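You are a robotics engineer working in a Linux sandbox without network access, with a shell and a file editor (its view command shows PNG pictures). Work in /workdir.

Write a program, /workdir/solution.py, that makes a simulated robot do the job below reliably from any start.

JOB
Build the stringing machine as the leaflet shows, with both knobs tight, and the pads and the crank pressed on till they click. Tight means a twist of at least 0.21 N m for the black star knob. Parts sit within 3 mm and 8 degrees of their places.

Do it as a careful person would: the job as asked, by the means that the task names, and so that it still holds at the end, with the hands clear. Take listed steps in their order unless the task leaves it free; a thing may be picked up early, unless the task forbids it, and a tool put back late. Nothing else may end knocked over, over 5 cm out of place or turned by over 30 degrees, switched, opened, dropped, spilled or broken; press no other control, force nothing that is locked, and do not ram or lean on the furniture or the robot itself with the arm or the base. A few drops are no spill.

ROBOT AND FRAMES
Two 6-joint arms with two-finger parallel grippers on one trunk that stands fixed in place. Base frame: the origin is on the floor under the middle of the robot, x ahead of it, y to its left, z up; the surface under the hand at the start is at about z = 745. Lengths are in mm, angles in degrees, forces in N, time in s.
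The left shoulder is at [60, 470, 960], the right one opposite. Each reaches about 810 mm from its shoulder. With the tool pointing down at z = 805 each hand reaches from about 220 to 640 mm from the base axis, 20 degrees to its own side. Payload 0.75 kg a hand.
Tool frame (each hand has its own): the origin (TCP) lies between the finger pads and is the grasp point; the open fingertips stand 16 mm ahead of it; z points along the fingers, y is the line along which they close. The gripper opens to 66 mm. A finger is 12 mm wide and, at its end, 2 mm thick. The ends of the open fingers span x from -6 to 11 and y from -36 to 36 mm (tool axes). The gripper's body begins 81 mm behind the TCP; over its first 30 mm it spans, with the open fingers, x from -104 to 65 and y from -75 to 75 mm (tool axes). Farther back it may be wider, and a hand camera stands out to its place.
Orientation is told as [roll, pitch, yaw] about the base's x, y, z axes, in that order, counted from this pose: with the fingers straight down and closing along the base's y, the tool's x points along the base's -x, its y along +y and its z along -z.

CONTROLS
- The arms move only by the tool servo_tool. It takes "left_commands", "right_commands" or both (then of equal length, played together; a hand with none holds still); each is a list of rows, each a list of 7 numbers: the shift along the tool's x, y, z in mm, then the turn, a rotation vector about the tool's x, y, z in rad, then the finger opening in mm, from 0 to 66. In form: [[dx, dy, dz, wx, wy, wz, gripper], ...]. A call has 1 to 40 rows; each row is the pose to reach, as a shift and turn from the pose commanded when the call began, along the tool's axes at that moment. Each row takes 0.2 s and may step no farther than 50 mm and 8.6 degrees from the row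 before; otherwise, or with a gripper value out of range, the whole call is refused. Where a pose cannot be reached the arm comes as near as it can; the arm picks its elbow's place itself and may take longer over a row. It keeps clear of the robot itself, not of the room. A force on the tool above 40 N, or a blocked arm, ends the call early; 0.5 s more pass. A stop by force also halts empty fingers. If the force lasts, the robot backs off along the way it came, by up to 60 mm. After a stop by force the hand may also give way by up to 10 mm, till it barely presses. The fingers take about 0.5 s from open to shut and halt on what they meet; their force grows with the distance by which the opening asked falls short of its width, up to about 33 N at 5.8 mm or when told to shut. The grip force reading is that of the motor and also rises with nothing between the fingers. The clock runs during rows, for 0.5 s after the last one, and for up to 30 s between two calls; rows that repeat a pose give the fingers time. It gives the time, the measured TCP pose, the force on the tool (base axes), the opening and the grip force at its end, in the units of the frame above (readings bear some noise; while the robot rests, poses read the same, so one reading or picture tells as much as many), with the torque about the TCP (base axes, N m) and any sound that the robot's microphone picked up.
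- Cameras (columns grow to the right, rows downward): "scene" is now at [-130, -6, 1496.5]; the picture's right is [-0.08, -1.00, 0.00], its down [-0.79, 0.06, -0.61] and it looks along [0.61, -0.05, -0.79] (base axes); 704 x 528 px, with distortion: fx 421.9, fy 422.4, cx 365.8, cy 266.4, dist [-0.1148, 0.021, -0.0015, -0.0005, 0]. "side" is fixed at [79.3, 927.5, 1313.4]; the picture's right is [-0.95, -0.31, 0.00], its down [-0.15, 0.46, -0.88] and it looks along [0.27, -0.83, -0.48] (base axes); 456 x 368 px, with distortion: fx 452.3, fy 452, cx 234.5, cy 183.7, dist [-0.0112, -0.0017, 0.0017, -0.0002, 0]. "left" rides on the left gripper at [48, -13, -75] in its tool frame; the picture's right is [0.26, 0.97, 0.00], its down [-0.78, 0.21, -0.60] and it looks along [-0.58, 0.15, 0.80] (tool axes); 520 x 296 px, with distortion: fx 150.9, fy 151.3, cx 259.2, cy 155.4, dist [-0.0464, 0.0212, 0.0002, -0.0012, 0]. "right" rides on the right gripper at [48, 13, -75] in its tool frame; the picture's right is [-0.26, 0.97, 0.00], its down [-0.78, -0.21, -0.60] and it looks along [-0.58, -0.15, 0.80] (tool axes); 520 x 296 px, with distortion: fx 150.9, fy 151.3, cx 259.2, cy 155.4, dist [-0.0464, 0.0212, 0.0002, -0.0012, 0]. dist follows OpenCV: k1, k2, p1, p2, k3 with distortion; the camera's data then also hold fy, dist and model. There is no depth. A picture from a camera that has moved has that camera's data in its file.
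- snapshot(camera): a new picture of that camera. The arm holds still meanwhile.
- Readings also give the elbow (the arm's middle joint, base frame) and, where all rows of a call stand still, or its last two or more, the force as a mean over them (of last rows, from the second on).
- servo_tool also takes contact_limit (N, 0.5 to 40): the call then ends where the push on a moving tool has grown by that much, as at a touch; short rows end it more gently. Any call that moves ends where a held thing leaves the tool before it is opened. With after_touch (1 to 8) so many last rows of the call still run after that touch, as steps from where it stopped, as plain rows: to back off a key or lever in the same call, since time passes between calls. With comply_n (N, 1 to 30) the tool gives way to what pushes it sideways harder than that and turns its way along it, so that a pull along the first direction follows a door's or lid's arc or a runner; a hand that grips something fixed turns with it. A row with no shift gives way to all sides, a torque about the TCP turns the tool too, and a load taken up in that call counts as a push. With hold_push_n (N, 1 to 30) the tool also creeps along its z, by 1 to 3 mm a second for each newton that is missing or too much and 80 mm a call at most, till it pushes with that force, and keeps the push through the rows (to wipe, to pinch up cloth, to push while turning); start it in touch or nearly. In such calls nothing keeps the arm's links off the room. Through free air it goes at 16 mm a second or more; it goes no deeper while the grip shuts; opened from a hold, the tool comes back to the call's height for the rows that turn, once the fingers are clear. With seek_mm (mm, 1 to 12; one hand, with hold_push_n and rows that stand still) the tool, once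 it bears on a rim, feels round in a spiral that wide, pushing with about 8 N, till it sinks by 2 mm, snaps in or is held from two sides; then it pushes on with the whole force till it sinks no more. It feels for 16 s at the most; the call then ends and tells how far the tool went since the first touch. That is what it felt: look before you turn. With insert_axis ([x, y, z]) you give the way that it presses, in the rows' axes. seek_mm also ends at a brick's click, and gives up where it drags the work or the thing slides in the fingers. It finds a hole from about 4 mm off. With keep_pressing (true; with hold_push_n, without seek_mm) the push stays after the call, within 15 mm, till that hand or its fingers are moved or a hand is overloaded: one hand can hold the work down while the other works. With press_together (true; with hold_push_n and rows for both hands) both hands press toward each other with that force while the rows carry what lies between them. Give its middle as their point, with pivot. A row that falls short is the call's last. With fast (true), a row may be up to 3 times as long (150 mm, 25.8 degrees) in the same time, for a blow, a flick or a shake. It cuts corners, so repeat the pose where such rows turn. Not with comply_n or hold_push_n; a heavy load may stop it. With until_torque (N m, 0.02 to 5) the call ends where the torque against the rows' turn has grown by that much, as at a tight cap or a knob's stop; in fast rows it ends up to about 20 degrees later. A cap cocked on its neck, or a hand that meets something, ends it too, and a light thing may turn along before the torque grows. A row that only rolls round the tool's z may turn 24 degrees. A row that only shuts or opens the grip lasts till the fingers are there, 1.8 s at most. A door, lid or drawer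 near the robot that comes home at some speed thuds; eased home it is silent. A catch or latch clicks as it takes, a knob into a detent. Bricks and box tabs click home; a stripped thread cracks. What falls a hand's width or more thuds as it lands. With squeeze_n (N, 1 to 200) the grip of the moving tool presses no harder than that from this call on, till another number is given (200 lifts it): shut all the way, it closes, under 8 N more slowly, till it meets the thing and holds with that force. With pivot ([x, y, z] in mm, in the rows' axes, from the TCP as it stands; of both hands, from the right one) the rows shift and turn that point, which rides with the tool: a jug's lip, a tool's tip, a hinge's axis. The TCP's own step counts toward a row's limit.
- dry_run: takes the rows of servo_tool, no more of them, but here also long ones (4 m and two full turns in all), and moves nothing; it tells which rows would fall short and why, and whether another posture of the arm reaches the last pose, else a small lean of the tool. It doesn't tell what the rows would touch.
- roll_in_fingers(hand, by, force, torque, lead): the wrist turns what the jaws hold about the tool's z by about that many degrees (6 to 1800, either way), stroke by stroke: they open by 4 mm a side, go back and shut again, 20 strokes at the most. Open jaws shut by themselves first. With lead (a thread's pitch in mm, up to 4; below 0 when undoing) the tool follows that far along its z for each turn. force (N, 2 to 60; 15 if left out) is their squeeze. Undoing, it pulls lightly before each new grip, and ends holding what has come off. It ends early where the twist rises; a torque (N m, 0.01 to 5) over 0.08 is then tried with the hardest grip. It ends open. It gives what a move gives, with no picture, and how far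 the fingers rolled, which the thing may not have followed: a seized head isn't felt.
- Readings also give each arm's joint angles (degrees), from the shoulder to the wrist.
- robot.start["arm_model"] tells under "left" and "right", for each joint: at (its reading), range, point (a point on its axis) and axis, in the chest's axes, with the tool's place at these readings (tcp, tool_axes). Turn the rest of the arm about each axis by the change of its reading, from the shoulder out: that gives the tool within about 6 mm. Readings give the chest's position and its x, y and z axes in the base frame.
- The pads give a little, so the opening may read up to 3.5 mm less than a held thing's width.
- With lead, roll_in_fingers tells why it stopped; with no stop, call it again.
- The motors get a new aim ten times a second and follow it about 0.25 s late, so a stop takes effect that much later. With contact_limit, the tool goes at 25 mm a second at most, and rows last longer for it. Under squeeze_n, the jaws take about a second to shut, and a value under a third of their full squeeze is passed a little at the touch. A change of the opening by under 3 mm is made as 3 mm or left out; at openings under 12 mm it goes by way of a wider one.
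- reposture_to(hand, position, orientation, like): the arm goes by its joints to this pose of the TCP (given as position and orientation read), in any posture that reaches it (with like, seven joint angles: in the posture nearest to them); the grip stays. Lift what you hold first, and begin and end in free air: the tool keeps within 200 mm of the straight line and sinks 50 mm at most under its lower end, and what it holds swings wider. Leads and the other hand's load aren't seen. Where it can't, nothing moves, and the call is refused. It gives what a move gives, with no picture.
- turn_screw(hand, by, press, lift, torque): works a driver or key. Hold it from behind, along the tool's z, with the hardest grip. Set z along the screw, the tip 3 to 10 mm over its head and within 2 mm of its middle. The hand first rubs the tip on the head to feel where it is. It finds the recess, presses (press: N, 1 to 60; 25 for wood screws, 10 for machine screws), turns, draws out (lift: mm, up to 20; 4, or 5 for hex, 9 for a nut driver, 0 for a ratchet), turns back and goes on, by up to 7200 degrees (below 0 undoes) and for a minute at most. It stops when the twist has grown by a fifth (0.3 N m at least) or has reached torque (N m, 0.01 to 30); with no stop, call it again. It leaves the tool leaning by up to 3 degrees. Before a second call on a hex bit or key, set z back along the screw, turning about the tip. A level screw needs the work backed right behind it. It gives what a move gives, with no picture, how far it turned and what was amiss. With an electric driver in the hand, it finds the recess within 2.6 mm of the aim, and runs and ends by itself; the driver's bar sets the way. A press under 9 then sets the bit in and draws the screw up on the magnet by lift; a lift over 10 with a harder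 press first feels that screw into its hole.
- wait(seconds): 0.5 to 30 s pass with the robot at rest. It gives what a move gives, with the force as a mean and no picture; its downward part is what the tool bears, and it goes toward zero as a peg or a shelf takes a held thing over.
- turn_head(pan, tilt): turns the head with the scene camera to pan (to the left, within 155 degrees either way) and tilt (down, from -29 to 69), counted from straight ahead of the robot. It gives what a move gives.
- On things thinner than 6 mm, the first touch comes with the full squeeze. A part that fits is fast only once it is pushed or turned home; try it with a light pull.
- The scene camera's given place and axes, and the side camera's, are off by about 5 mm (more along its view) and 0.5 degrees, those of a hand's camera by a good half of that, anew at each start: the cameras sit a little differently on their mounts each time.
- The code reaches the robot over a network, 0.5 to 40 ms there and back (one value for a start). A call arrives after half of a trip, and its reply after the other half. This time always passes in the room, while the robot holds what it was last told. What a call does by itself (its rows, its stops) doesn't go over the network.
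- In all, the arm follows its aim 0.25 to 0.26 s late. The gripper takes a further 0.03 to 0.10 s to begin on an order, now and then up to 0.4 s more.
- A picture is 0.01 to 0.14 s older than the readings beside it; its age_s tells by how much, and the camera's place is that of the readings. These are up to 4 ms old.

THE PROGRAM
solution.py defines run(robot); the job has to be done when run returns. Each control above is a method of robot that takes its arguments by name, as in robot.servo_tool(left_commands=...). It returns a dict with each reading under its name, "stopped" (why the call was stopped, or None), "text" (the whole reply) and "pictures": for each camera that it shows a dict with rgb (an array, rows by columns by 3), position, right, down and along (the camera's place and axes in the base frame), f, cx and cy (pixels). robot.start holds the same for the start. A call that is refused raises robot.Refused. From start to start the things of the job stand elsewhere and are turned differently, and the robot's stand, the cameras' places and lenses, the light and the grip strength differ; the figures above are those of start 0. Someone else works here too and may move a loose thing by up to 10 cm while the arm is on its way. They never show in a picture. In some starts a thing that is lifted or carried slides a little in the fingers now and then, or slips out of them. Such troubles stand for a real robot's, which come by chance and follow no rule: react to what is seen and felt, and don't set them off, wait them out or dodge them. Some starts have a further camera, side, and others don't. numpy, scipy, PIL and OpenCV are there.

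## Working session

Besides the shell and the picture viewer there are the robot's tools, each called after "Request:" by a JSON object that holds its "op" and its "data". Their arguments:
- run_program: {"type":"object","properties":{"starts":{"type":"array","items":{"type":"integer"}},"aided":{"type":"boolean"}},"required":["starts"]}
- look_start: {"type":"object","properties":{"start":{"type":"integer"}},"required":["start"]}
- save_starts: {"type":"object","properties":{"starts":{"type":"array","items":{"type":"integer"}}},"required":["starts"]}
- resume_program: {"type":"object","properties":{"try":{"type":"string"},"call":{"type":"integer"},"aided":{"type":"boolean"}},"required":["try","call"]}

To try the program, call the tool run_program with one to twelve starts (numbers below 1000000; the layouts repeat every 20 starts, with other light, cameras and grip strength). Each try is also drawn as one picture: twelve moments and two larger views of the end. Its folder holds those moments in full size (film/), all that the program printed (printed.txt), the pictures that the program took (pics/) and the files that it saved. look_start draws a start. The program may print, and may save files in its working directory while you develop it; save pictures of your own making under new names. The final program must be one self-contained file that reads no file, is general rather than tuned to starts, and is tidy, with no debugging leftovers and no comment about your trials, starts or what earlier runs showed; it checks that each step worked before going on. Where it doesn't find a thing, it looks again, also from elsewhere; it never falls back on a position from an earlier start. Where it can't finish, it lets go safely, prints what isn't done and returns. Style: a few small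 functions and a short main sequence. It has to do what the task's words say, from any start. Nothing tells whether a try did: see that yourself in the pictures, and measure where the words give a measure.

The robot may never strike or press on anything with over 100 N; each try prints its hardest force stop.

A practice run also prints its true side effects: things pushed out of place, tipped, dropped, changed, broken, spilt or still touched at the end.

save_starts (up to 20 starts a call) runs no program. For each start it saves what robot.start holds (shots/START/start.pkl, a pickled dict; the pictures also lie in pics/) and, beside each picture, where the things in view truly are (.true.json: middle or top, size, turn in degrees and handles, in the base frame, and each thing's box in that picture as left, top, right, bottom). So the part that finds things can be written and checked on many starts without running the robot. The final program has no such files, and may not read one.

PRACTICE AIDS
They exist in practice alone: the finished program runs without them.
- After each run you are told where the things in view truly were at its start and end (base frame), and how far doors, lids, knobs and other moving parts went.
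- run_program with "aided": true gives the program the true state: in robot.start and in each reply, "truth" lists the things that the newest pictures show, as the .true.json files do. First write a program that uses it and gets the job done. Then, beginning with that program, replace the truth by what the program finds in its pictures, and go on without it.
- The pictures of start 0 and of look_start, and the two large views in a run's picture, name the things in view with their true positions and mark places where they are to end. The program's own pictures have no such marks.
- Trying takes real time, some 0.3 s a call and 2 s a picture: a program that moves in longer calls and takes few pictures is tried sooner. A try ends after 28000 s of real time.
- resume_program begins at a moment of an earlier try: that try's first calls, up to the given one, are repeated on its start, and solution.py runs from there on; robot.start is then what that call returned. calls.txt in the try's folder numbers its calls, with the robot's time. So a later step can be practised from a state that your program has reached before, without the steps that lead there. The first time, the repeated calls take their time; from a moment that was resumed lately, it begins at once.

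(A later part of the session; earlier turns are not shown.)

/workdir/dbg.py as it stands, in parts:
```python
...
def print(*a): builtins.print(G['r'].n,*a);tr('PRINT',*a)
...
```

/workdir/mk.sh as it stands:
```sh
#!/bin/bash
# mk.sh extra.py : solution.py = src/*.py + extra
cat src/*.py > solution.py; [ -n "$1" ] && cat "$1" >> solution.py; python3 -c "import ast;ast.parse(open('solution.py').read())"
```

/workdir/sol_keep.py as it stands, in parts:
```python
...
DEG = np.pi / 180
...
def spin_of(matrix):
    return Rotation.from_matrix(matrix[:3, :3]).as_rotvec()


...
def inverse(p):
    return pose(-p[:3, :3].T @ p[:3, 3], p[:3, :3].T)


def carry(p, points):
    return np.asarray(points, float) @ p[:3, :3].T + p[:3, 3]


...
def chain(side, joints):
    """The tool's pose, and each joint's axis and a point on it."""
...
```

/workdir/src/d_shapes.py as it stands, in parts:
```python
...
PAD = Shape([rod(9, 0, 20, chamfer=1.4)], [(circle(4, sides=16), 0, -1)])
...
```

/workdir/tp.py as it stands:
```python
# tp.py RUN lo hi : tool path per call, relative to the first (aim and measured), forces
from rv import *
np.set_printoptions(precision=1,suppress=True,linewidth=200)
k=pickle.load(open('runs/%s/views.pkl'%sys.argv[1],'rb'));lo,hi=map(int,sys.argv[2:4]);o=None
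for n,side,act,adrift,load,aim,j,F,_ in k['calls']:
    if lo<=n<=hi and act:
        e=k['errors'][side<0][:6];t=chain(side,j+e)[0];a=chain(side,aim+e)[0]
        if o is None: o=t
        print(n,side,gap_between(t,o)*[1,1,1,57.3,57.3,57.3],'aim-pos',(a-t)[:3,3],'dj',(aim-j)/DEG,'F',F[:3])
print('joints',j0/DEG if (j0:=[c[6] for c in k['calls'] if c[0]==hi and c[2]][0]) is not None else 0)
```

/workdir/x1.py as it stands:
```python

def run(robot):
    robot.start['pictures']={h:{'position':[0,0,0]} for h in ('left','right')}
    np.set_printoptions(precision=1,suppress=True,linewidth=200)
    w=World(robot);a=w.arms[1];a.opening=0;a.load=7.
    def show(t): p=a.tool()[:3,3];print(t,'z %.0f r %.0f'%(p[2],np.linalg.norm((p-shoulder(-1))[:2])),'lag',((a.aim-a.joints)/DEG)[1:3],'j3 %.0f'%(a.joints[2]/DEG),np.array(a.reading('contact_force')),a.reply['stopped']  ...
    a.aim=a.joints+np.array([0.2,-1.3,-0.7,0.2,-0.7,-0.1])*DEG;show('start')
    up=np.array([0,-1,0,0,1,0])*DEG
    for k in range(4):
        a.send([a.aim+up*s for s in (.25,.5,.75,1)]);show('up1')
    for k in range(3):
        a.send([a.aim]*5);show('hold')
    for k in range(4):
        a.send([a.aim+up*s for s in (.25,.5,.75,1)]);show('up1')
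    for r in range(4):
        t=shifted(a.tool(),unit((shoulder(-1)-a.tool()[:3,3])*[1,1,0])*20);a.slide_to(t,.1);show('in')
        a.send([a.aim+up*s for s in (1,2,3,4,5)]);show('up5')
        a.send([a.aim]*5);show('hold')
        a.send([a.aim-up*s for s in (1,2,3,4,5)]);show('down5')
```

```bash
cd /workdir; cat src/f_base.py dbg.py; cat t20.py pk.py
```

```text
# ---------------------------------------------------------------- the machine's base as a landmark


def blue_of(view):
    red, green, blue = np.moveaxis(view.smooth, 2, 0)
    return (blue > 1.12 * red + 2) & (blue > 1.04 * green)


def largest(mask):
    count, labels, stats, _ = cv2.connectedComponentsWithStats(mask.astype(np.uint8))
    return labels == 1 + stats[1:, cv2.CC_STAT_AREA].argmax() if count > 1 else mask


def find_base(view):
    """The base as a scene picture shows it, or None."""
    mask = largest(cv2.morphologyEx(blue_of(view).astype(np.uint8), cv2.MORPH_OPEN, np.ones((5, 5))))
    if mask.sum() < 500:
        return None
    spots = view.on_level(np.argwhere(mask)[::3, ::-1], TABLE + 25)[:, :2]
    middle = spots.mean(0)
    way = np.linalg.eigh(np.cov(spots.T))[1][:, 1]
    tries = []
    for along in (way, -way):
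        base = Body(BASE, flat(*(middle - 57 * along), TABLE, np.arctan2(along[1], along[0])),
                    sureness([20, 20, 0.01], [0.001, 0.001, 5]))
        fit([view], [base], reaches=(9, 6, 4, 2.5, 1.5))
        tries.append((np.divide(*agreement([view], [base])), base.pose))
    share, place = max(tries, key=lambda t: t[0])
    return Body(BASE, place) if share > 0.3 else None


def table_grey(view, base):
    """The table's colour in a picture, taken beside the base and beyond the boards."""
    spots = carry(base.pose, [(x, y, 0) for x in range(-150, 280, 15) for y in (-150, -120, -90, 90, 120, 150)]
                  + [(x, y, 0) for x in (-470, -440, 560, 590) for y in range(-160, 180, 15)])
    pixels = view.pixels(spots)
    seen = view.inside(pixels) & view.unhidden(spots, [base, *view.blockers])
    colours = view.colours(pixels[seen]) if seen.sum() > 5 else view.smooth.reshape(-1, 3)[::50]
    plain = colours[(colours[:, 0] < 1.45 * colours[:, 2]) & (colours[:, 2] < 1.1 * colours[:, 0]) & (colours[:, 1] > 60)]
    return np.median(plain if len(plain) else colours, axis=0)


def wood_of(view, base):
    red, green, blue = np.moveaxis(view.smooth / table_grey(view, base), 2, 0)
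    return (red > 1.45 * blue) & (red < 1.5 * green) & (red > 0.4)


def find_boards(view, base):
    """The two boards at the ends of the base, each anchored at its far inner corner."""
    wood = wood_of(view, base)
    pixels = np.argwhere(cv2.morphologyEx(wood.astype(np.uint8), cv2.MORPH_OPEN, np.ones((3, 3))))[:, ::-1]
    spots = view.on_level(pixels, TABLE + BOARD)[:, :2] - base.pose[:2, 3]
    boards = []
    for side, shape in BOARDS.items():
        near = (abs(spots[:, 0]) < 260) & (abs(spots[:, 1] - (300 if side > 0 else -410)) < 170)
        mask = np.zeros_like(wood)
        mask[pixels[near, 1], pixels[near, 0]] = True
        top = view.on_level(np.argwhere(largest(mask))[:, ::-1], TABLE + BOARD)
        if len(top) > 1000:
            yaw = wrapped(cv2.minAreaRect(top[:, :2].astype(np.float32))[2] * DEG, 90 * DEG)
            corner = np.percentile(top @ spin(Z * yaw) * [1, -side, 1], 99.5, axis=0)
            middle = spin(Z * yaw) @ ((corner - shape.corners.max(0)) * [1, -side, 0])
            boards.append(Body(shape, flat(*middle[:2], TABLE, yaw), sureness([10, 10, 0.01], [0.001, 0.001, 3])))
    if boards:
        fit([view], boards, [base], (6, 4, 2.5, 1.5))
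    return boards


def hand_axes(arm, spot, out=0.0, aside=0.0, roll=0.0):
    """Tool axes over a spot, the fingers leaning out from the shoulder and aside, rolled about them (degrees)."""
    away = spot - shoulder(arm.side)
    return (spin(Z * np.arctan2(away[1], away[0])) @ spin(np.array([aside, -out, 0]) * DEG)
            @ spin(Z * roll * DEG) @ POINTING_DOWN)


def looking(arm, spot, axes, distance):
    """The tool pose with these axes from which the hand camera sees the spot clear of the fingers."""
    sight = unit(np.array([-0.22, 0.06 * arm.side, 1]))
    return pose(spot - axes @ (sight * distance + camera_mount(arm.side)[:3, 3]), axes)


def leeway(joints):
    """How many degrees the joints have left before the ends of their useful ranges."""
    return np.minimum(joints / DEG - [-75, -85, 26, -125, 12, -168], [105, 66, 168, 125, 121, 168] - joints / DEG).min(-1)


def in_reach(arm, tool):
    joints = arm.joints_to(tool)
    return joints if leeway(joints) > 2 else None


def parked(side):
    axes = spin(Z * side * 40 * DEG) @ POINTING_DOWN
    return joints_for(side, pose((275, 650 * side, 1010), axes))


def calibration_views(arm, base, turn):
    """Hand pictures of the base and the nearer board from many sides."""
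    near = np.array([-100, 0, DECK]) if arm.side > 0 else np.array([190, 0, DECK])
    views = []
    for along, across, out, aside, roll, distance in (
            (-190, 70, 15, 10, 90, 270), (-190, -60, -10, -15, 0, 260), (-170, -120, -5, 10, -110, 260),
            (-150, 60, 25, 15, -60, 270), (0, 0, 20, 20, -130, 260), (100, 0, 35, -15, -60, 250),
            (100, 0, 35, 10, 30, 240), (0, 0, 15, -20, 130, 250), (0, 0, 15, 0, 60, 290), (-60, -130, 5, 0, 0, 260)):
        spot = carry(base.pose, near + [arm.side * along, across, 0])
        tools = [looking(arm, spot, hand_axes(arm, spot, lean, aside, roll + turn), distance) for lean in range(out, 60, 5)]
        for joints in [j for j in (in_reach(arm, tool) for tool in tools) if j is not None][:1]:
            arm.follow([joints])
            views.append(arm.look())
    return views


def calibrate(arm, views, base, boards):
    """Fits the arm's errors, first to the blue and wooden patches and then to all edges. Tells if that worked."""
    arm.errors, pictures = np.zeros(18), [view.smooth for view in views]
    for view in views:
        arm.place_view(view)
        patches = np.dstack([wood_of(view, base), np.zeros(view.rgb.shape[:2]), blue_of(view)])
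        view.smooth = cv2.GaussianBlur(patches.astype(np.float32) * 120, (0, 0), 1.0)
    slab = Body(Shape([SLAB], spacing=8), base.pose)
    fit(views, [slab] + [Body(board.shape, board.pose) for board in boards], (), (28, 20, 14), True, arm)
    fit(views, [slab, *boards], (), (20, 14, 14, 9, 6, 4), True, arm)
    for view, picture in zip(views, pictures):
        view.smooth = picture
    fit(views, [base, *boards], (), (5, 3.5, 2.5, 2, 1.5), arm=arm)
    return np.median([np.divide(*agreement([view], [base, *boards])) for view in views]) > 0.48

# ======== development harness (not part of the final program)
import pickle,time,builtins,traceback,resource
np.set_printoptions(precision=1,suppress=True,linewidth=200)
RESUME=None
TR=open('trace.txt','w');VIEWS=[];D=[1,1,1,57.3,57.3,57.3];G={}
NAMES={'white bearing ring':'ring','turntable bar':'bar','yellow lock pin':'pin','black tower':'tower','support fork':'fork','toothed wheel':'wheel','green string drum':'drum','black star knob':'knob','red side pad':'pad','winding crank':'crank'}
class Spy:
    def __init__(s,r): s.r=r;s.start=r.start;s.Refused=r.Refused;s.n=RESUME[1] if RESUME else 0;s.t=0;s.truth=[];s.np=0
    def __getattr__(s,n):
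        f=getattr(s.r,n)
        def g(**k):
            s.n+=1
            try: rep=f(**k)
            except s.Refused as e: s.n-=1;tr('REFUSED',n,e);raise
            s.t=rep.get('t',s.t);s.truth=rep.get('truth',s.truth) if n=='snapshot' else s.truth
            ex=[l.replace('the commanded pose is now the measured one','').replace('tool went since the first touch','').replace('it sank and bears again, or is held from two sides','sank').replace('stopped in row','stop')[:130] for l in rep['text'].split('\n') if not l.startswith(('t:','left','right','chest','head','stops so far'))]
            if ex and n!='snapshot': tr('   >',*ex)
            return rep
        return g
def tr(*a): builtins.print('%d/%.0f'%(G['r'].n,G['r'].t),*a,file=TR,flush=True)
def print(*a): builtins.print(G['r'].n,*a);tr('PRINT',*a)
def lean(t): return int(np.degrees(np.arccos(np.clip(-t[2,2],-1,1))))
def truth(name,near):
    w=G['w'];off=w.furniture[0].pose[:3,3]*[1,1,0];ts=[t for t in G['r'].truth if NAMES.get(t['name'])==name]
    if not ts: return ''
    t=min(ts,key=lambda t:np.linalg.norm(t['centre']+off-near));return 'T%s y%.0f t%.0f'%(t['centre']+off-near,t['yaw'],t['tilt'])
def wrap(owner,name,after):
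    f=globals()[name] if owner is None else getattr(owner,name)
    def g(*a,**k):
        pre=after.pre(*a) if hasattr(after,'pre') else None
        r=f(*a,**k);after(r,*a,**({'pre':pre} if hasattr(after,'pre') else {}));return r
    globals().__setitem__(name,g) if owner is None else setattr(owner,name,g)
def barturn(w): b=G['steps'][1].part;return wrapped(yaw_of(inverse(w.base.pose)@b.pose),np.pi)/DEG if b else 0
def F(a): return 'F%s'%np.array(a.reading('contact_force'))
def snapshot_world(w): return dict(loose=[(p.kind.name,p.pose,p.merit,p.even,p.inspected) for p in w.loose],built=[(p.kind.name,p.pose) for p in w.built],held=[(a.held.kind.name,a.in_hand) if a.held else None for a in w.arms])
class Lite:
    def __init__(s,v): s.v=v
    def freeze(s):
        if s.v is not None: v=s.v;s.d=dict(pose=v.pose,tool=v.tool,gap=v.gap,joints=v.joints,told=v.told);s.v=None
def _look(v,a):
    VIEWS.append((G['r'].n,a.name,Lite(v),snapshot_world(G['w'])))
    if G['w'].furniture:
        for e in VIEWS[:-4]: e[2].freeze()
wrap(Arm,'look',_look)
CALLS=[]
def _play(r,a,*x):
    for b in (a,a.other): CALLS.append((G['r'].n,b.side,b is a,b.adrift,b.load,b.aim,b.joints,np.r_[b.reading('contact_force'),b.reading('ft_torque')],b.reading('joint angles')))
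wrap(Arm,'play',_play)
wrap(None,'merit',lambda r,*a:(G.__setitem__('m',r),G.setdefault('ms',[]).append(r)))
wrap(None,'take',lambda r,w,a,s,i:tr('take',s.part.kind.name,a.name,r,'merit %.2f lean %d open %d gap %.1f'%(G['m'],lean(s.tools[i[1:]]),s.openings[i],a.gap),s.part.middle()))
wrap(None,'inspect',lambda r,w,p:tr('inspect',p.kind.name,'%.2f'%p.merit,p.even,p.middle(),p.pose[:3,2],truth(p.kind.name,p.middle())))
def _sight(r,w,a,pre): at=r@a.tool()@a.in_hand;g=gap_between(at,r@a.tool()@a.as_taken)*D;G['sight']='moved %s/%.0f %s bar %.1f'%(g[:3],np.linalg.norm(g[3:]),truth(a.held.kind.name,carry(at,a.held.shape.middle)),yaw_of(inverse(w.base.pose)@w.built[1].pose)/DEG if 0 else barturn(w));VIEWS[-1][3].update(snapshot_world(w))
_sight.pre=lambda *a:0
wrap(None,'sight',_sight)
def _peck(r,a,t,ab,lv,f): tr('  peck' if f else '  feel',G.pop('sight',''),'lean',lean(t),'set',G.pop('set',''),'end',gap_between(a.tool(),t)[:2],'lv %.0f'%lv,r if r is None else '%.1f'%(r-lv))
wrap(None,'peck',_peck)
wrap(Arm,'settle',lambda r,a,t,w=0:G.update(set=gap_between(a.tool(),t)[:2]))
wrap(Arm,'settle',lambda r,a,t,w=0:r or tr('  settle failed',gap_between(a.tool(),t)*D))
wrap(None,'lower',lambda r,a,t,s:tr(' lower',r,gap_between(a.tool(),t)*D,F(a)))
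wrap(None,'press',lambda r,a,l:tr(' press',r,F(a)))
wrap(Arm,'bear_down',lambda r,a,f:tr('  bear',a.name,f,F(a)) if f>5 or a.clicked or a.reading('contact_force')[2]>24 else None)
wrap(None,'put',lambda r,w,a,at:tr('put',G.pop('sight',''),at[:3,3],at[:3,2]))
def _gauge(r,w,s,pre): tr('gauge',s.kind.name,'%.1f'%r,gap_between(inverse(s.seat(w))@s.part.pose,np.eye(4))*D,'m %.2f'%max(G['ms'][pre:]),truth(s.kind.name,s.part.middle()));VIEWS[-1][3].update(snapshot_world(w));VIEWS[-2][3].update(snapshot_world(w))
_gauge.pre=lambda *a:len(G.get('ms',[]))
wrap(None,'gauge',_gauge)
wrap(None,'tighten',lambda r,a,s,h:tr(' tighten',r,'h %.1f'%h,'M %.2f'%a.reading('ft_torque')[2],'gap',a.gap,'angle %.0f'%s.angle(a.tool())))
wrap(None,'plan_strokes',lambda r,*a:tr('strokes',r.span,lean(r.grip)))
wrap(None,'straighten',lambda r,*a:r or tr('straightened'))
def _found(r,w,v,s,f,pre): tr('found',len(v),'views',[(p.kind.name,*p.middle().round().astype(int).tolist(),round(float(p.merit),2)) for p in w.loose if p not in pre],'missing',[k.name for k in w.missing()])
_found.pre=lambda w,*a:list(w.loose)
wrap(None,'find_parts',_found)
def save_state(w,steps):
    d=dict(base=w.base.pose,boards=[b.pose for b in w.boards],fur=[b.pose for b in w.furniture],last=w.last_seen,arms=[{k:getattr(a,k) for k in ('errors','picture_offset','aim','trim','way','opening','adrift')} for a in w.arms],
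           steps=[(s.fast,s.done,(s.part.pose,s.part.guess) if s.part else None) for s in steps],**snapshot_world(w))
    pickle.dump(d,open('state_%d.pkl'%G['r'].n,'wb'))
def load_state(w,steps,fn):
    d=pickle.load(open(fn,'rb'));w.base=Body(BASE,d['base']);w.boards=[Body(BOARDS[s],p) for s,p in zip((1,-1),d['boards'])];w.furniture=[Body(s,p) for s,p in zip((PLATE,LEAFLET),d['fur'])];w.last_seen=d['last']
    for a,e in zip(w.arms,d['arms']): a.__dict__.update(e)
    for n,p,m,e,i in d['loose']: q=Part(KINDS[n],p);q.merit,q.even,q.inspected=m,e,i;w.loose.append(q)
    for s,(f,dn,p) in zip(steps,d['steps']):
        s.fast,s.done=f,dn
        if p: s.hold(w,Part(s.kind,p[0]),inverse(s.at)@p[1]);s.part.pose=p[0]
_persist,_leaflet,_World,_survey,_run=persist,leaflet,World,survey,run
def persist(w,action,*a,**k):
    if action is advance:
        if a[0].done: return True
        save_state(w,G['steps']);tr('=====',a[0].kind.name)
    return _persist(w,action,*a,**k)
def leaflet(): G['steps']=_leaflet();return G['steps']
def World(r): G['w']=_World(r);return G['w']
def survey(w):
    if RESUME: load_state(w,G['steps'],'/workdir/runs/%s/state_%d.pkl'%RESUME)
    else: _survey(w)
def run(robot):
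    r=G['r']=Spy(robot);t0=time.time()
    if RESUME: r.start=dict(r.start,pictures={h:{'position':[0,0,0]} for h in ('left','right')})
    try: _run(r)
    except Exception: tr(traceback.format_exc());raise
    finally:
        w=G['w'];pickle.dump(dict(base=w.base and w.base.pose,boards=[b.pose for b in w.boards],fur=[b.pose for b in w.furniture],calls=CALLS,errors=[a.errors for a in w.arms],views=[v.freeze() or dict(n=n,hand=h,**v.d,**s) for n,h,v,s in VIEWS]),open('views.pkl','wb'))
        builtins.print('calls',r.n,'robot %.0f s'%r.t,'real %.0f s'%(time.time()-t0),'MB',resource.getrusage(resource.RUSAGE_SELF).ru_maxrss//1024)
from rv import *
np.set_printoptions(precision=1,suppress=True,linewidth=200)
k=pickle.load(open('runs/%s/views.pkl'%sys.argv[1],'rb'));lo,hi=map(int,sys.argv[2:4])
for n,side,act,adrift,load,aim,j,F,ja in k['calls']:
    if lo<=n<=hi and act: print(n,side,'j',j/DEG,'aim-j',(aim-j)/DEG,chain(side,j)[0][:3,3],chain(side,j)[0][:3,2].round(2).tolist(),'F',F[:3])
# pk.py RUN lo hi : short trace
import re,sys
for l in open('runs/%s/trace.txt'%sys.argv[1]):
    m=re.match(r'(\d+)/\d+ +(.*)',l)
    if m and int(sys.argv[2])<=int(m[1])<=int(sys.argv[3]) and 'bear' not in l:
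        s=re.sub(r' +',' ',m[2]).replace('[ ','[').replace('. ',' ').replace('.]',']').replace('-0 ','0 ').replace('the force on the tool passed its limit at 40 N (the readings are from after the stop); ','40N').replace('moved ','')
        print(m[1],s[:int(sys.argv[4]) if len(sys.argv)>4 else 170])
```

```bash
cd /workdir; python3 t20.py 039_start48 668 696 | cut -c1-220
```

```text
669 -1 j [ 71.1  31.4  68.3 -37.7  84.5 -19.6] aim-j [ 0.3 -0.5 -0.9 -0.5 -0.  -0.1] [335.8 -40.5 976.2] [0.56, -0.23, -0.79] F [ -4.2 -12.3  -1.7]
672 -1 j [ -4.5 -10.7 136.6   9.6  65.4 -38.4] aim-j [-0.4 -0.9  0.2  0.2 -0.3 -0.5] [ 270.4 -456.1  896.3] [-0.18, 0.17, -0.97] F [ 6.9 -0.2 -1.2]
673 -1 j [-18.8 -18.7 149.6  18.3  61.5 -42.5] aim-j [-0.  -0.4 -0.2  0.3  0.1  0.1] [ 220.3 -466.2  878.7] [-0.09, 0.32, -0.94] F [ 7.3  0.1 -0.6]
676 -1 j [164.6 -78.9 150.5 -18.6 110.3 129. ] aim-j [-151.9   10.4  -13.    21.6    8.8 -222.9] [  83.3 -414.4  981. ] [0.13, 0.28, -0.95] F [ 3.1 -1.  -3. ]
677 -1 j [169.4 -78.7 150.4 -18.4 111.5 132.6] aim-j [-136.8   93.2  -19.7   11.6  -41.8 -259.1] [  82.2 -414.6  981.6] [0.12, 0.28, -0.95] F [-0.9  0.3 -6.8]
681 -1 j [ 33.6  -0.1 140.5 -13.   62.1  29.7] aim-j [-0.1 -0.   0.1 -0.1 -0.4  0.2] [ 230.4 -404.7  847.4] [-0.19, -0.37, -0.91] F [ 0.6 -0.9  3.7]
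682 -1 j [ 33.7   4.  140.6 -13.   57.8  30.1] aim-j [-0.2  0.1 -0.  -0.1 -0.2 -0.1] [ 232.4 -400.8  828.3] [-0.2, -0.36, -0.91] F [ 1.7 -0.4  2.8]
694 -1 j [ 15.6   9.5 138.5  -0.7  64.7  -7.7] aim-j [-0.4 -0.3 -0.6  0.2  0.2 -0.7] [ 214.1 -429.2  823.6] [-0.52, -0.16, -0.84] F [-6.7 -1.3  2.2]
```

```bash
cd /workdir; sed -n '669,697p' runs/039_start48/calls.txt | cut -c1-260; python3 pk.py 039_start48 660 700 220; python3 - <<'E'
from rv import *
np.set_printoptions(precision=1,suppress=True,linewidth=200)
k=pickle.load(open('runs/039_start48/views.pkl','rb'))
for n,side,act,adrift,load,aim,j,F,ja in k['calls']:
    if 672<=n<=682 and act: print(n,np.array(ja),aim/DEG, chain(side,aim)[0][:3,3])
E
```

```text
669 1772.2 s servo_tool
670 1772.2 s snapshot
671 1774.3 s dry_run
672 1782.9 s servo_tool
673 1785.0 s servo_tool
674 1785.0 s snapshot
675 1785.2 s dry_run
676 1789.5 s servo_tool
677 1790.3 s servo_tool
678 1792.8 s reposture_to
679 1792.8 s snapshot
680 1792.9 s dry_run
681 1801.6 s servo_tool
682 1802.5 s servo_tool
683 1802.5 s snapshot
684 1803.2 s dry_run
685 1803.2 s dry_run
686 1803.2 s dry_run
687 1803.2 s dry_run
688 1803.2 s dry_run
689 1803.2 s dry_run
690 1803.3 s dry_run
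691 1803.3 s dry_run
692 1803.5 s dry_run
693 1803.5 s dry_run
694 1807.0 s servo_tool
695 1807.0 s snapshot
696 1807.1 s dry_run
697 1816.0 s servo_tool
666 gauge knob 0.1 [-0.2 -0.2 0 0 0 10.2] m 0.26 T[-8.3 -1 1.1] y-3 t0
666 ===== pad
670 gauge fork 0.7 [-0.2 0.6 0 0 0 -0.3] m 0.60 T[-4.5 -1.1 0.3] y82 t0
671 > every row is in reach
675 > every row is in reach
680 > every row is in reach
683 inspect pad 0.75 False [215.7 -429.5 752 ] [-0.9 -0.4 0 ] T[-4.5 -0.3 2 ] y114 t90
684 > every row is in reach
685 > every row is in reach
686 > every row is in reach
687 > every row is in reach
688 > every row is in reach
689 > every row is in reach
690 > every row is in reach
691 > every row is in reach
692 > every row is in reach
693 > every row is in reach
694 > heard: thud, thud
695 take pad right False merit 0.00 lean 31 open 36 gap 35.6 [215.7 -429.5 752 ]
696 > every row is in reach
700 > every row is in reach
672 [ -4.5 -10.6   0.  136.5   9.6  65.4 -38.4] [ -4.9 -11.6 136.8   9.9  65.1 -38.9] [ 271.3 -457.   898.8]
673 [-18.7 -18.6   0.  149.5  18.3  61.6 -42.5] [-18.8 -19.1 149.4  18.6  61.5 -42.4] [ 222.1 -466.1  880.6]
676 [-14.3 -79.9   0.  150.5  18.  105.5 -38.3] [ 12.7 -68.4 137.5   3.  119.1 -93.9] [  52.9 -462.3 1035.7]
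677 [-12.6 -79.9   0.  150.3  17.8 105.3 -37.8] [  32.6   14.5  130.7   -6.8   69.7 -126.5] [ 232.9 -385.6  826. ]
681 [ 33.6   0.    0.  140.4 -13.   62.1  29.7] [ 33.5  -0.1 140.6 -13.1  61.7  29.9] [ 230.9 -404.6  846.7]
682 [ 33.7   4.1   0.  140.5 -13.   57.9  30. ] [ 33.5   4.1 140.6 -13.1  57.6  29.9] [ 233.3 -401.1  827.9]
```

```bash
cd /workdir; ls runs/039_start48 runs/039_start48/film | head -50; cat runs/039_start48/printed.txt | tail -30; cat rv.py | head -40; python3 tp.py 039_start48 683 700
```

```text
runs/039_start48:
calls.txt
film
film.png
pics
printed.txt
solution.py
state_1171.pkl
state_1220.pkl
state_222.pkl
state_254.pkl
state_288.pkl
state_317.pkl
state_357.pkl
state_383.pkl
state_532.pkl
state_66.pkl
state_666.pkl
state_872.pkl
state_96.pkl
trace.txt
views.pkl

runs/039_start48/film:
00_0s.png
01_87s.png
02_212s.png
03_427s.png
04_830s.png
05_1145s.png
06_1767s.png
07_2432s.png
08_3152s.png
09_3683s.png
10_4300s.png
11_4834s.png
106 trying again: the bar slipped out of the left hand
159 trying again: the right arm was stopped on its way
161 trying again: the right arm was stopped on its way
163 trying again: the right arm was stopped on its way
165 trying again: the right arm was stopped on its way
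167 trying again: the right arm was stopped on its way
169 trying again: the right arm was stopped on its way
171 trying again: the right arm was stopped on its way
707 trying again: the pad is no longer where it was
907 trying again: the pad is no longer where it was
1224 trying again: no pad could be taken
1316 trying again: no pad could be taken
1415 trying again: no pad could be taken
1510 trying again: no pad could be taken
1605 trying again: no pad could be taken
1698 trying again: no pad could be taken
1798 trying again: no pad could be taken
1898 trying again: no pad could be taken
1992 trying again: no pad could be taken
2094 trying again: no pad could be taken
2095 not done: pad, wheel, drum, crank
calls 2095 robot 4834 s real 2544 s MB 427
from off import *
import json,sys
def load_run(run):
    d=glob.glob(f'/workdir/runs/{run}*')[0];k=pickle.load(open(d+'/views.pkl','rb'));js=sorted(glob.glob(d+'/pics/*_left.json')+glob.glob(d+'/pics/*_right.json'))
    P=[(j,json.load(open(j))) for j in js if not os.path.basename(j).startswith('000')]
    for e in k['views']:
        c=[(j,p) for j,p in P if np.abs(np.array(p['position'])-e['told'][:3,3]).max()<.06]
        e['src']=c[0] if c else None
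    return k
def view_of(e):
    j,p=e['src'];v=View(dict(p,rgb=cv2.imread(j[:-5]+'.png')[:,:,::-1].copy()));v.pose=v.guess=e['pose'];v.tool,v.gap,v.joints=e['tool'],e['gap'],e['joints']
    v.blockers=[Body(FINGERS[s], v.tool @ pose((0, s * v.gap / 2, 0)), margin=2.5) for s in (1, -1)];return v
def bodies_of(k,e):
    B=[Body(BASE,k['base'])]+[Body(KINDS[p[0]].shape,p[1]) for p in e['loose']+e['built']];h=e['held'][e['hand']=='right']
    if h: B.append(Body(KINDS[h[0]].shape,e['pose']@inverse(nudged(camera_mount(1 if e['hand']=='left' else -1),k['errors'][e['hand']=='right'][12:]))@h[1]))
    return B
def world_of(k,e):
    from fake import dry_world
    w,_=dry_world(0);w.base=Body(BASE,k['base']);w.boards=[Body(BOARDS[s],p) for s,p in zip((1,-1),k['boards'])];w.furniture=[Body(s,p) for s,p in zip((PLATE,LEAFLET),k['fur'])]
    for a,x in zip(w.arms,k['errors']): a.errors=x
    for n,p,m,ev,i in e['loose']: q=Part(KINDS[n],p);q.merit,q.even,q.inspected=m,ev,i;w.loose.append(q)
    w.built=[Part(KINDS[n],p) for n,p in e['built']];return w
if __name__=='__main__':
    k=load_run(sys.argv[1]);lo,hi=int(sys.argv[2]),int(sys.argv[3]);z=float(sys.argv[4]) if len(sys.argv)>4 else 1
    E=[e for e in k['views'] if lo<=e['n']<=hi and e['src']];box=(130,20,390,280) if z>1 else None
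    grid([draw(view_of(e),bodies_of(k,e) if len(sys.argv)<6 else [],int(z),box,tag='%d %s'%(e['n'],e['hand'])) for e in E],min(len(E),3),'v/rv.png')
694 -1 [0. 0. 0. 0. 0. 0.] aim-pos [4.7 0.7 2. ] dj [-0.4 -0.3 -0.6  0.2  0.2 -0.7] F [-6.7 -1.3  2.2]
697 -1 [-119.8  -40.2  236.    38.2   12.1  107.5] aim-pos [2.4 0.6 3.7] dj [-0.1  0.3 -0.9 -0.2  0.1 -0.8] F [-3.8 -2.  -5.7]
698 -1 [ 16.6  46.2   2.7  54.9  37.  119. ] aim-pos [ 2.  -0.   0.4] dj [-0.3  0.1 -0.3  0.   0.2 -0.2] F [-0.2  0.5  3.4]Traceback (most recent call last):
  File "/workdir/tp.py", line 10, in <module>
    print('joints',j0/DEG if (j0:=[c[6] for c in k['calls'] if c[0]==hi and c[2]][0]) is not None else 0)
                                  ~~~~~~~~~~~~~~~~~~~~~~~~~~~~~~~~~~~~~~~~~~~~~~~^^^
IndexError: list index out of range
```

```bash
cd /workdir; python3 rv.py 039_start48 679 700 1; python3 pk.py 039_start48 700 730 200 | grep -v "every row"
```

```text
707 PRINT trying again: the pad is no longer where it was
711 found 2 views [('pad', 239, -282, 768, 0.7)] missing []
716 gauge fork 0.4 [-0.1 0.2 0 0 0 -0.5] m 0.66 T[-5.2 -1 0.2] y82 t0
724 inspect pad 0.58 True [238.6 -279.8 764 ] [0 0 1] T[-4.3 -1.1 0 ] y-165 t0
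```

View /workdir/v/rv.png

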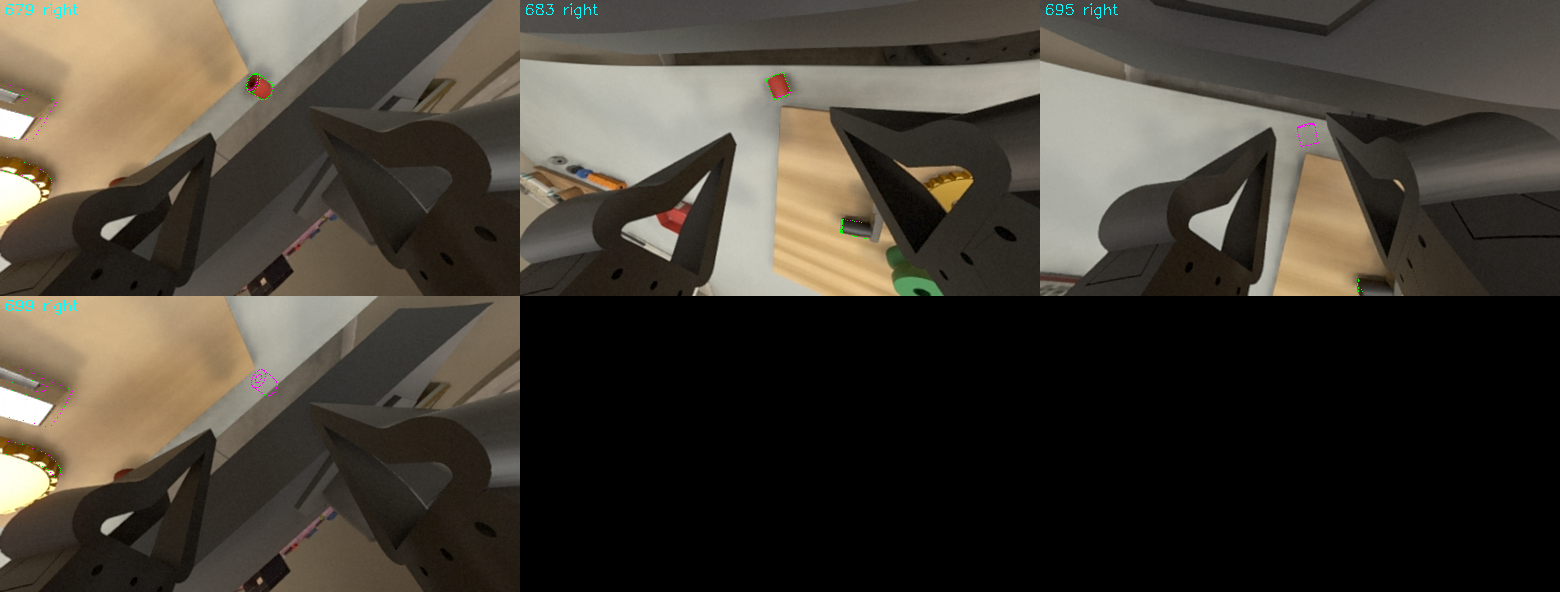

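```bash
cd /workdir; ls runs/039_start48/pics | head -8; ls runs/039_start48/pics | wc -l; python3 - <<'E'
import glob,json
last=None
for f in sorted(glob.glob('runs/039_start48/pics/*.true.json'))[:400]:
    t=json.load(open(f))
    t=t['things'] if isinstance(t,dict) and 'things' in t else t
    ps=sorted((round(x['centre'][0]),round(x['centre'][1]),round(x['centre'][2]),round(x['tilt'])) for x in t if 'pad' in x['name'])
    new=[p for p in ps if last is None or p not in last]
    last=(last or [])+new
    if new: print(f[-22:],new)
E
python3 pk.py 039_start48 0 70 400 | grep found
```

```text
000_left.json
000_left.png
000_right.json
000_right.png
000_scene.json
000_scene.png
000_side.json
000_side.png
1152
66 found 28 views [('bar', 278, -9, 786, 0.76), ('fork', 531, -298, 765, 0.63), ('fork', 619, 404, 761, 0.59), ('wheel', 296, -257, 759, 0.68), ('ring', 250, 343, 760, 0.76), ('tower', 399, -399, 776, 0.8), ('tower', 399, 467, 777, 0.7), ('drum', 392, -259, 771, 0.8), ('crank', 334, -326, 765, 0.55), ('knob', 395, -330, 765, 0.7), ('knob', 234, 428, 756, 0.6), ('pin', 365, 286, 766, 0.67), ('pad', 34
```

```bash
cd /workdir; python3 - <<'E'
from rv import *
k=pickle.load(open('runs/039_start48/views.pkl','rb'))
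last=None
for v in k['views']:
    ps=[(tuple(carry(p[1],PAD.middle).round().astype(int).tolist()),round(float(p[1][2,2]),1)) for p in v['loose'] if p[0]=='pad']
    if ps!=last and v['n']<1000: print(v['n'],ps)
    last=ps
E
python3 pk.py 039_start48 890 935 200 | grep -v "every row"; grep -n "heard" runs/039_start48/trace.txt | head -20; ls shots | head -30
```

```text
6 []
77 [((348, 382, 764), 1.0), ((381, 383, 764), 1.0), ((238, -280, 764), 1.0), ((216, -430, 751), -0.0)]
695 [((348, 382, 764), 1.0), ((381, 383, 764), 1.0), ((238, -280, 764), 1.0), ((216, -429, 752), 0.0)]
709 [((348, 382, 764), 1.0), ((381, 383, 764), 1.0), ((238, -280, 764), 1.0)]
713 [((348, 382, 764), 1.0), ((381, 383, 764), 1.0), ((238, -280, 764), 1.0), ((239, -282, 768), 1.0)]
841 [((348, 382, 764), 1.0), ((381, 383, 764), 1.0), ((238, -280, 764), 1.0), ((239, -280, 764), 1.0)]
848 [((348, 382, 764), 1.0), ((381, 383, 764), 1.0), ((238, -280, 764), 1.0)]
913 [((348, 382, 764), 1.0), ((381, 383, 764), 1.0)]
897 take pad right False merit 0.02 lean 20 open 36 gap 36.0 [238.3 -279.9 764 ]
907 PRINT trying again: the pad is no longer where it was
919 found 4 views [] missing ['pad']
933 found 7 views [] missing ['pad']
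134:694/1807    > heard: thud, thud
211:861/1967    > heard: snap
273:1160/2481    > heard: snap
284:1209/2612    > heard: snap
0
1
10
11
12
13
14
15
16
17
18
19
2
3
4
5
6
7
8
9
```

```bash
cd /workdir; python3 - <<'E'
import json,glob
for n in range(20):
    seen={}
    for f in glob.glob(f'shots/{n}/*.true.json')+glob.glob(f'shots/{n}/pics/*.true.json'):
        t=json.load(open(f)); t=t['things'] if isinstance(t,dict) and 'things' in t else t
        for x in t:
            if x['tilt']>20: seen[x['name']+str(x['centre'])]=(x['name'],x['centre'],round(x['tilt']),round(x['yaw']))
    print(n,list(seen.values()))
E
cat src/h_search.py
```

```text
0 [('black star knob', [230.0, 297.0, 759.0], 90, 100)]
1 [('red side pad', [278.0, -507.0, 754.0], 90, -39)]
2 [('red side pad', [288.0, -514.0, 754.0], 90, -2), ('winding crank', [358.0, -483.0, 762.0], 91, 78)]
3 [('winding crank', [526.0, -230.0, 764.0], 90, 25)]
4 [('winding crank', [440.0, -590.0, 762.0], 90, 101)]
5 [('winding crank', [331.0, -583.0, 764.0], 90, -20)]
6 [('red side pad', [296.0, 442.0, 754.0], 90, -172), ('red side pad', [252.0, -470.0, 754.0], 90, -95), ('winding crank', [314.0, -484.0, 761.0], 100, -94)]
7 [('red side pad', [253.0, -330.0, 754.0], 90, -98), ('red side pad', [249.0, -307.0, 754.0], 90, 94), ('winding crank', [392.0, -342.0, 764.0], 90, -162)]
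8 [('red side pad', [206.0, -429.0, 754.0], 90, 114), ('winding crank', [324.0, -326.0, 764.0], 90, 9)]
9 [('yellow lock pin', [414.0, 268.0, 755.0], 92, 7)]
10 [('red side pad', [301.0, 152.0, 754.0], 90, 2), ('winding crank', [336.0, -495.0, 764.0], 90, 84)]
11 [('red side pad', [310.0, -280.0, 754.0], 90, 83)]
12 [('winding crank', [328.0, -468.0, 764.0], 90, 35)]
13 [('red side pad', [430.0, -313.0, 758.0], 54, -90)]
14 [('winding crank', [337.0, -503.0, 764.0], 90, -106)]
15 [('red side pad', [275.0, 520.0, 754.0], 90, 94), ('red side pad', [285.0, -370.0, 754.0], 90, 84), ('red side pad', [288.0, -268.0, 754.0], 90, -86), ('winding crank', [416.0, -373.0, 764.0], 90, 70)]
16 [('red side pad', [354.0, -311.0, 754.0], 90, 178), ('red side pad', [261.0, -564.0, 754.0], 90, -7), ('winding crank', [331.0, -485.0, 764.0], 90, 84)]
17 [('red side pad', [272.0, 434.0, 754.0], 90, -139), ('red side pad', [353.0, -525.0, 754.0], 90, -175), ('red side pad', [261.0, -340.0, 754.0], 90, 89)]
18 []
19 [('red side pad', [219.0, 308.0, 754.0], 90, 89), ('winding crank', [361.0, -463.0, 764.0], 90, -62)]


# ---------------------------------------------------------------- finding loose parts

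CELL, BINS = 3.0, 8
FLOORS = (TABLE, TABLE + BOARD, TABLE + DECK)


def paints(view, base):
    """For each pixel, how much it looks like each of the parts' colours."""
    if view.paints is not None:
        return view.paints
    red, green, blue = np.moveaxis((view.smooth + 3) / (table_grey(view, base) + 3), 2, 0)
    light = (red + green + blue) / 3

    def over(value, limit, spread):
        return np.clip((value - limit) / spread + 0.5, 0, 1)

    plain = over(blue / red, 0.68, 0.2) * over(red / blue, 0.75, 0.2) * over(red / green, 0.8, 0.1)
    view.paints = np.dstack([over(red / green, 1.8, 0.4), over(green / blue, 2.15, 0.5) * over(green / red, 0.62, 0.1),
                             over(green / red, 1.25, 0.2) * over(green / blue, 1.2, 0.2), plain * over(-light, -0.55, 0.15),
                             plain * over(light, 0.55, 0.15), over(red / blue, 1.5, 0.3) * over(green / red, 0.6, 0.1)]).astype(np.float16)
    return view.paints


class Evidence:
    """Colours and level edges in a grid of cells over the table, as a mean over several pictures."""

    def __init__(self, world, views, spots, height):
        self.corner = np.r_[spots[:, :2].min(0) - 60, TABLE]
        xs, ys = (np.arange(self.corner[k], spots[:, k].max() + 60, CELL) for k in (0, 1))
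        self.grid = np.stack(np.meshgrid(xs, ys, indexing="ij"), -1)
        self.wanted = cKDTree(spots[:, :2]).query(self.grid)[0] < 50
        sums = np.zeros((int(height / CELL) + 1, len(xs), len(ys), 9), np.float32)
        for view in views:
            layers = np.dstack([paints(view, world.base), view.free_of(world.furniture[:1] + world.built)]).astype(np.float32)
            for k, total in enumerate(sums):
                points = level(self.grid[::4, ::4].reshape(-1, 2) + 1.5 * CELL, TABLE + k * CELL)
                rays = points - view.pose[:3, 3]
                span = np.linalg.norm(rays, axis=1)
                worth = np.minimum(view.focal[0] / span, 0.7) ** 2 * np.clip(-rays[:, 2] / span * 2 - 0.9, 0, 1)
                coarse = np.c_[view.pixels(points), worth].reshape(*self.grid[::4, ::4].shape[:2], 3).astype(np.float32)
                fine = cv2.resize(coarse, None, fx=4, fy=4)[:len(xs), :len(ys)]
                where = np.ascontiguousarray(fine[..., :2])
                colours = cv2.remap(view.smooth, where, None, cv2.INTER_LINEAR, borderMode=cv2.BORDER_REPLICATE)
                shares = np.dstack([cv2.remap(part, where, None, cv2.INTER_LINEAR) for part in (layers[..., :4], layers[..., 4:])])
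                total += np.dstack([shares[..., :6], *self.steps(colours), 1 + 0 * fine[..., 2]]) * (shares[..., 6:] * fine[..., 2:])
        means = np.moveaxis(sums[..., :8] / (sums[..., 8:] + 0.08), -1, 0)
        turns = np.arange(BINS, dtype=np.float32) * 2 * np.pi / BINS
        self.maps = np.array([*means[:6], *(means[6] * np.cos(t) + means[7] * np.sin(t) for t in turns)], np.float32)

    @staticmethod
    def steps(colours):
        """The strength of the edges times the cosine and the sine of twice their heading."""
        dx, dy = (cv2.Sobel(np.sqrt(colours), cv2.CV_32F, *order) for order in ((0, 1), (1, 0)))
        xx, yy, xy = (cv2.transform(a * b, np.ones((1, 3))) for a, b in ((dx, dx), (dy, dy), (dx, dy)))
        return (yy - xx) / (xx + yy + 12), -2 * xy / (xx + yy + 12)

    def score(self, kind, at):
        """How well the part fits at each cell, set at the given pose from there."""
        shape, turn = kind.shape, at[:3, :3]
        tangents = shape.tangents @ turn.T
        rows = np.flatnonzero(shape.sharp & (abs(tangents[:, 2]) < 0.3) & (np.maximum(shape.n0 @ turn[2], shape.n1 @ turn[2]) > 0.7))
        rows = rows[shape.hides(turn[2] * 1e3, shape.points[rows]) == 0]
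        rows = rows[::len(rows) // 70 + 1]
        headings = np.round(np.arctan2(tangents[rows, 1], tangents[rows, 0]) / np.pi * BINS).astype(int) % BINS
        halo = carry(at, kind.halo)
        worth = 0.4 if kind.colour in (PALE, BROWN) else 1.0
        total = np.zeros(self.grid.shape[:2], np.float32)
        for points, channels, weight in ((carry(at, shape.points[rows]), 6 + headings, len(rows) / (len(rows) + 20)),
                                         (carry(at, kind.core), [kind.colour] * 99, worth),
                                         (halo[halo[:, 2] > 0], [kind.colour] * 99, -worth * (worth == 1))):
            for (i, j, k), channel in zip(np.round(points / CELL).astype(int), channels):
                cut = self.maps[channel, min(k, self.maps.shape[1] - 1), max(i, 0):, max(j, 0):]
                part = total[max(-i, 0):, max(-j, 0):][:len(cut), :cut.shape[1]]
                part += cut[:len(part), :part.shape[1]] * np.float32(weight / len(points))
        return total

    def likely(self, kind, floors, count):
        """For the best few places, the best pose in each way of lying."""
        tries = []
        for rest in kind.rests:
            period = 360 / kind.turns if abs(rest[2, 2]) > 0.9 else 360
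            yaws = np.arange(0, period, min(20, 330 / kind.shape.radius) if period > 15 else period)
            poses = [laid(kind.shape, spin(Z * yaw * DEG) @ rest, floor - TABLE) for yaw in yaws for floor in floors]
            scores = np.array([self.score(kind, at) for at in poses])
            tries.append((scores.max(0), scores.argmax(0), poses))
        best, places = np.where(self.wanted, np.max([t[0] for t in tries], 0), -9), []
        for _ in range(count):
            apart = np.linalg.norm(self.grid - self.grid[np.unravel_index(best.argmax(), best.shape)], axis=2)
            cells = [np.unravel_index(np.where(apart < 12, scores, -9).argmax(), apart.shape) for scores, _, _ in tries]
            places += [shifted(poses[which[cell]], np.r_[self.grid[cell], TABLE])
                       for cell, (scores, which, poses) in zip(cells, tries) if scores[cell] > max(0.75 * best.max(), 0.4)]
            best[apart < max(16, 0.5 * kind.shape.radius)] = -9
        return places

    def rule_out(self, part):
        """Nothing else lies where this part does."""
        points = carry(part.pose, part.shape.points)[:, :2]
        self.wanted &= cKDTree(points).query(self.grid, distance_upper_bound=9)[0] > 8


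def laid(shape, axes, floor):
    """The pose with these axes that has the shape's middle over the origin and its lowest point on the floor."""
    return pose(np.r_[-(axes @ shape.middle)[:2], floor - (shape.corners @ axes[2]).min()], axes)


def leanings(world, shape, at):
    """The pose set down on what is under it: as it is and, across an edge, also tipped toward the lower side."""
    middle, ways = carry(at, shape.middle), level(circle(1), 0)
    heights = world.ground(middle + ways * min(shape.radius, 50))
    downhill = unit((heights.mean() - heights) @ ways)
    poses = []
    for tilt in (0, 8, 18) if np.ptp(heights) else (0,):
        turned = pose(middle) @ pose(axes=spin(np.cross(Z, downhill) * tilt * DEG)) @ pose(-middle) @ at
        points = carry(turned, shape.points)
        poses.append(shifted(turned, Z * (world.ground(points) - points[:, 2]).max()))
    return poses + [at] if abs(poses[0][2, 3] - at[2, 3]) > 3 else poses


def bore_on_top(pad, views, blockers):
    """Above zero if the pictures show the dark bore in the pad's top end rather than in its foot."""
    votes = 0.0
    for view, (height, sign) in itertools.product(views, ((0, -1), (20, 1))):
        points = carry(pad.pose, level(np.r_[circle(1.5, sides=8), circle(6.2, sides=8)], height))
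        sight, pixels = view.pose[:3, 3] - points[0], view.pixels(points)
        if view.inside(pixels).all() and view.unhidden(points, blockers + view.blockers).all():
            middle, rim = np.median(view.colours(pixels)[:, 0].reshape(2, 8), axis=1)
            votes += sign * (0.78 - middle / (rim + 1)) * max(sign * pad.pose[:3, 2] @ unit(sight) - 0.3, 0) / (sight @ sight)
    return votes


def refit(world, part, views):
    """Fits a loose part to several pictures, lays it exactly level if it nearly is, and notes its merit."""
    kind, blockers = part.kind, world.things([part]) + world.furniture[:1]
    part.guess, part.sure = part.pose, sureness([6, 6, 4], [10, 10, 15])
    fit(views, [part], blockers, (5, 3, 2, 1.5), still=True)
    if (kind.reversible and part.pose[2, 2] < 0) or (kind.name == "pad" and bore_on_top(part, views, blockers) > 0):
        part.pose = part.pose @ pose(2 * part.shape.middle, ON_HEAD)
    axes = part.pose[:3, :3]
    up = max((like[:3, :3] @ rest[2] for rest in kind.rests for like in kind.likes), key=lambda up: up @ axes[2])
    floor = min(FLOORS, key=lambda z: abs(z - carry(part.pose, part.shape.corners)[:, 2].min()))
    even = shifted(laid(part.shape, spin(np.cross(axes @ up, Z)) @ axes, floor), part.middle() * [1, 1, 0])
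    part.even = abs(carry(even - part.pose, part.shape.corners)[:, 2]).max() < 2.8
    if part.even:
        part.pose = part.guess = even
        part.sure = sureness([4, 4, 0.05], [0.05, 0.05, 10])
        fit(views, [part], blockers, (2, 1.5), still=True)
    part.sure, part.merit = None, merit(world, part, views)
    return part


def merit(world, part, views):
    """How well the pictures bear the part out, in its edges and its colour; 0 to 1."""
    blockers = world.things([part]) + world.furniture[:1]
    borne, shown = agreement(views, [part], blockers)
    core, shares = carry(part.pose, part.kind.core), [0.5]
    for view in views:
        pixels = view.pixels(core)
        column, row = pixels[view.inside(pixels) & view.unhidden(core, blockers + view.blockers)].round().astype(int).T
        shares += list(paints(view, world.base)[row, column, part.kind.colour].astype(float))
    return borne / (shown + 3) * min(1, 0.4 + np.mean(shares))


def improved(world, part, views):
    """The part refitted, also turned by quarters about its thickest piece or slid along its length if that fits better."""
    best, centre = refit(world, Part(part.kind, part.pose), views), pose(part.kind.core.mean(0))
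    changes = [centre @ pose(axes=spin(turn * 90 * DEG)) @ inverse(centre) for turn in (X, -X, Y, -Y, 2 * X, 2 * Y, Z / 3)
               if len(part.kind.rests) > 1] + [pose(X * by) for by in (-30, -20, -10, 10, 20, 30) if part.shape is BAR]
    for _ in range(2):
        start = best
        for change in changes:
            best = max(best, refit(world, Part(part.kind, start.pose @ change), views), key=lambda p: p.merit)
        if best.merit < start.merit + 0.03:
            break
    return best


def best_views(views, spot, count=6):
    views = [view for view in views if view.inside(view.pixels(spot[None]), 8)[0] and view.unhidden(spot[None], view.blockers)[0]]
    return sorted(views, key=lambda view: np.sum((view.pose[:3, 3] - spot) ** 2) ** 1.5
                  / view.focal[0] ** 2 / max(view.pose[2, 3] - spot[2], 1))[:count]


def has_room(world, part):
    core = carry(part.pose, part.kind.core)
    return all(other.shape.distance(carry(inverse(other.pose), core), 0) > -1.5 for other in world.things())


def find_parts(world, views, spots, floors=FLOORS[:2]):
    """Adds to the loose parts those that are missing and that the views show near the spots."""
    evidence = Evidence(world, views, spots, max(floors) - TABLE + 48)
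    for part in world.loose:
        evidence.rule_out(part)
    for kind in filter(world.lacking, KINDS.values()):
        found = []
        for at in evidence.likely(kind, floors, world.lacking(kind) + 2):
            seen = best_views(views, carry(at, kind.shape.middle))
            found += [refit(world, Part(kind, start), seen) for start in leanings(world, kind.shape, at) if seen]
        for part in sorted(found, key=lambda p: -p.merit):
            if world.lacking(kind) and part.merit > 0.3 and has_room(world, part):
                part = part if part.plain() else improved(world, part, best_views(views, part.middle()))
                if part.merit > 0.42:
                    world.loose.append(part)
                    evidence.rule_out(part)
```

```bash
cd /workdir; python3 - <<'E'
from rv import *
np.set_printoptions(precision=4,suppress=True,linewidth=200)
k=pickle.load(open('runs/039_start48/views.pkl','rb'))
A={n:aim for n,side,act,adrift,load,aim,j,F,ja in k['calls'] if act and n in (682,694)}
print(A)
open('x1.py','w').write('''
def run(robot):
    a0,a1=np.array(%s),np.array(%s)
    def show(tag):
        r=robot.snapshot(camera="right")
        print(tag,r.get("t"),[(t["centre"],round(t["tilt"]),round(t["yaw"])) for t in r["truth"] if "pad" in t["name"]])
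    show("start")
    r=robot.wait(seconds=6);print([l for l in r["text"].split("\\n") if "heard" in l]);show("waited")
    path=np.linspace(a0,a1,9)
    for p,q in zip(path,path[1:]):
        s=inverse(chain(-1,p)[0])@chain(-1,q)[0]
        r=robot.servo_tool(right_commands=[[*map(float,np.r_[s[:3,3],spin_of(s),36.0])]])
        print(r["right_position"],[l for l in r["text"].split("\\n") if "heard" in l]);show("step")
    r=robot.wait(seconds=3);print([l for l in r["text"].split("\\n") if "heard" in l]);show("waited")
'''%(A[682].tolist(),A[694].tolist()))
E
./mk.sh x1.py
```

```text
{682: array([ 0.5851,  0.0718,  2.4534, -0.2287,  1.0058,  0.5223]), 694: array([ 0.2647,  0.1601,  2.4069, -0.0079,  1.1341, -0.1471])}
```

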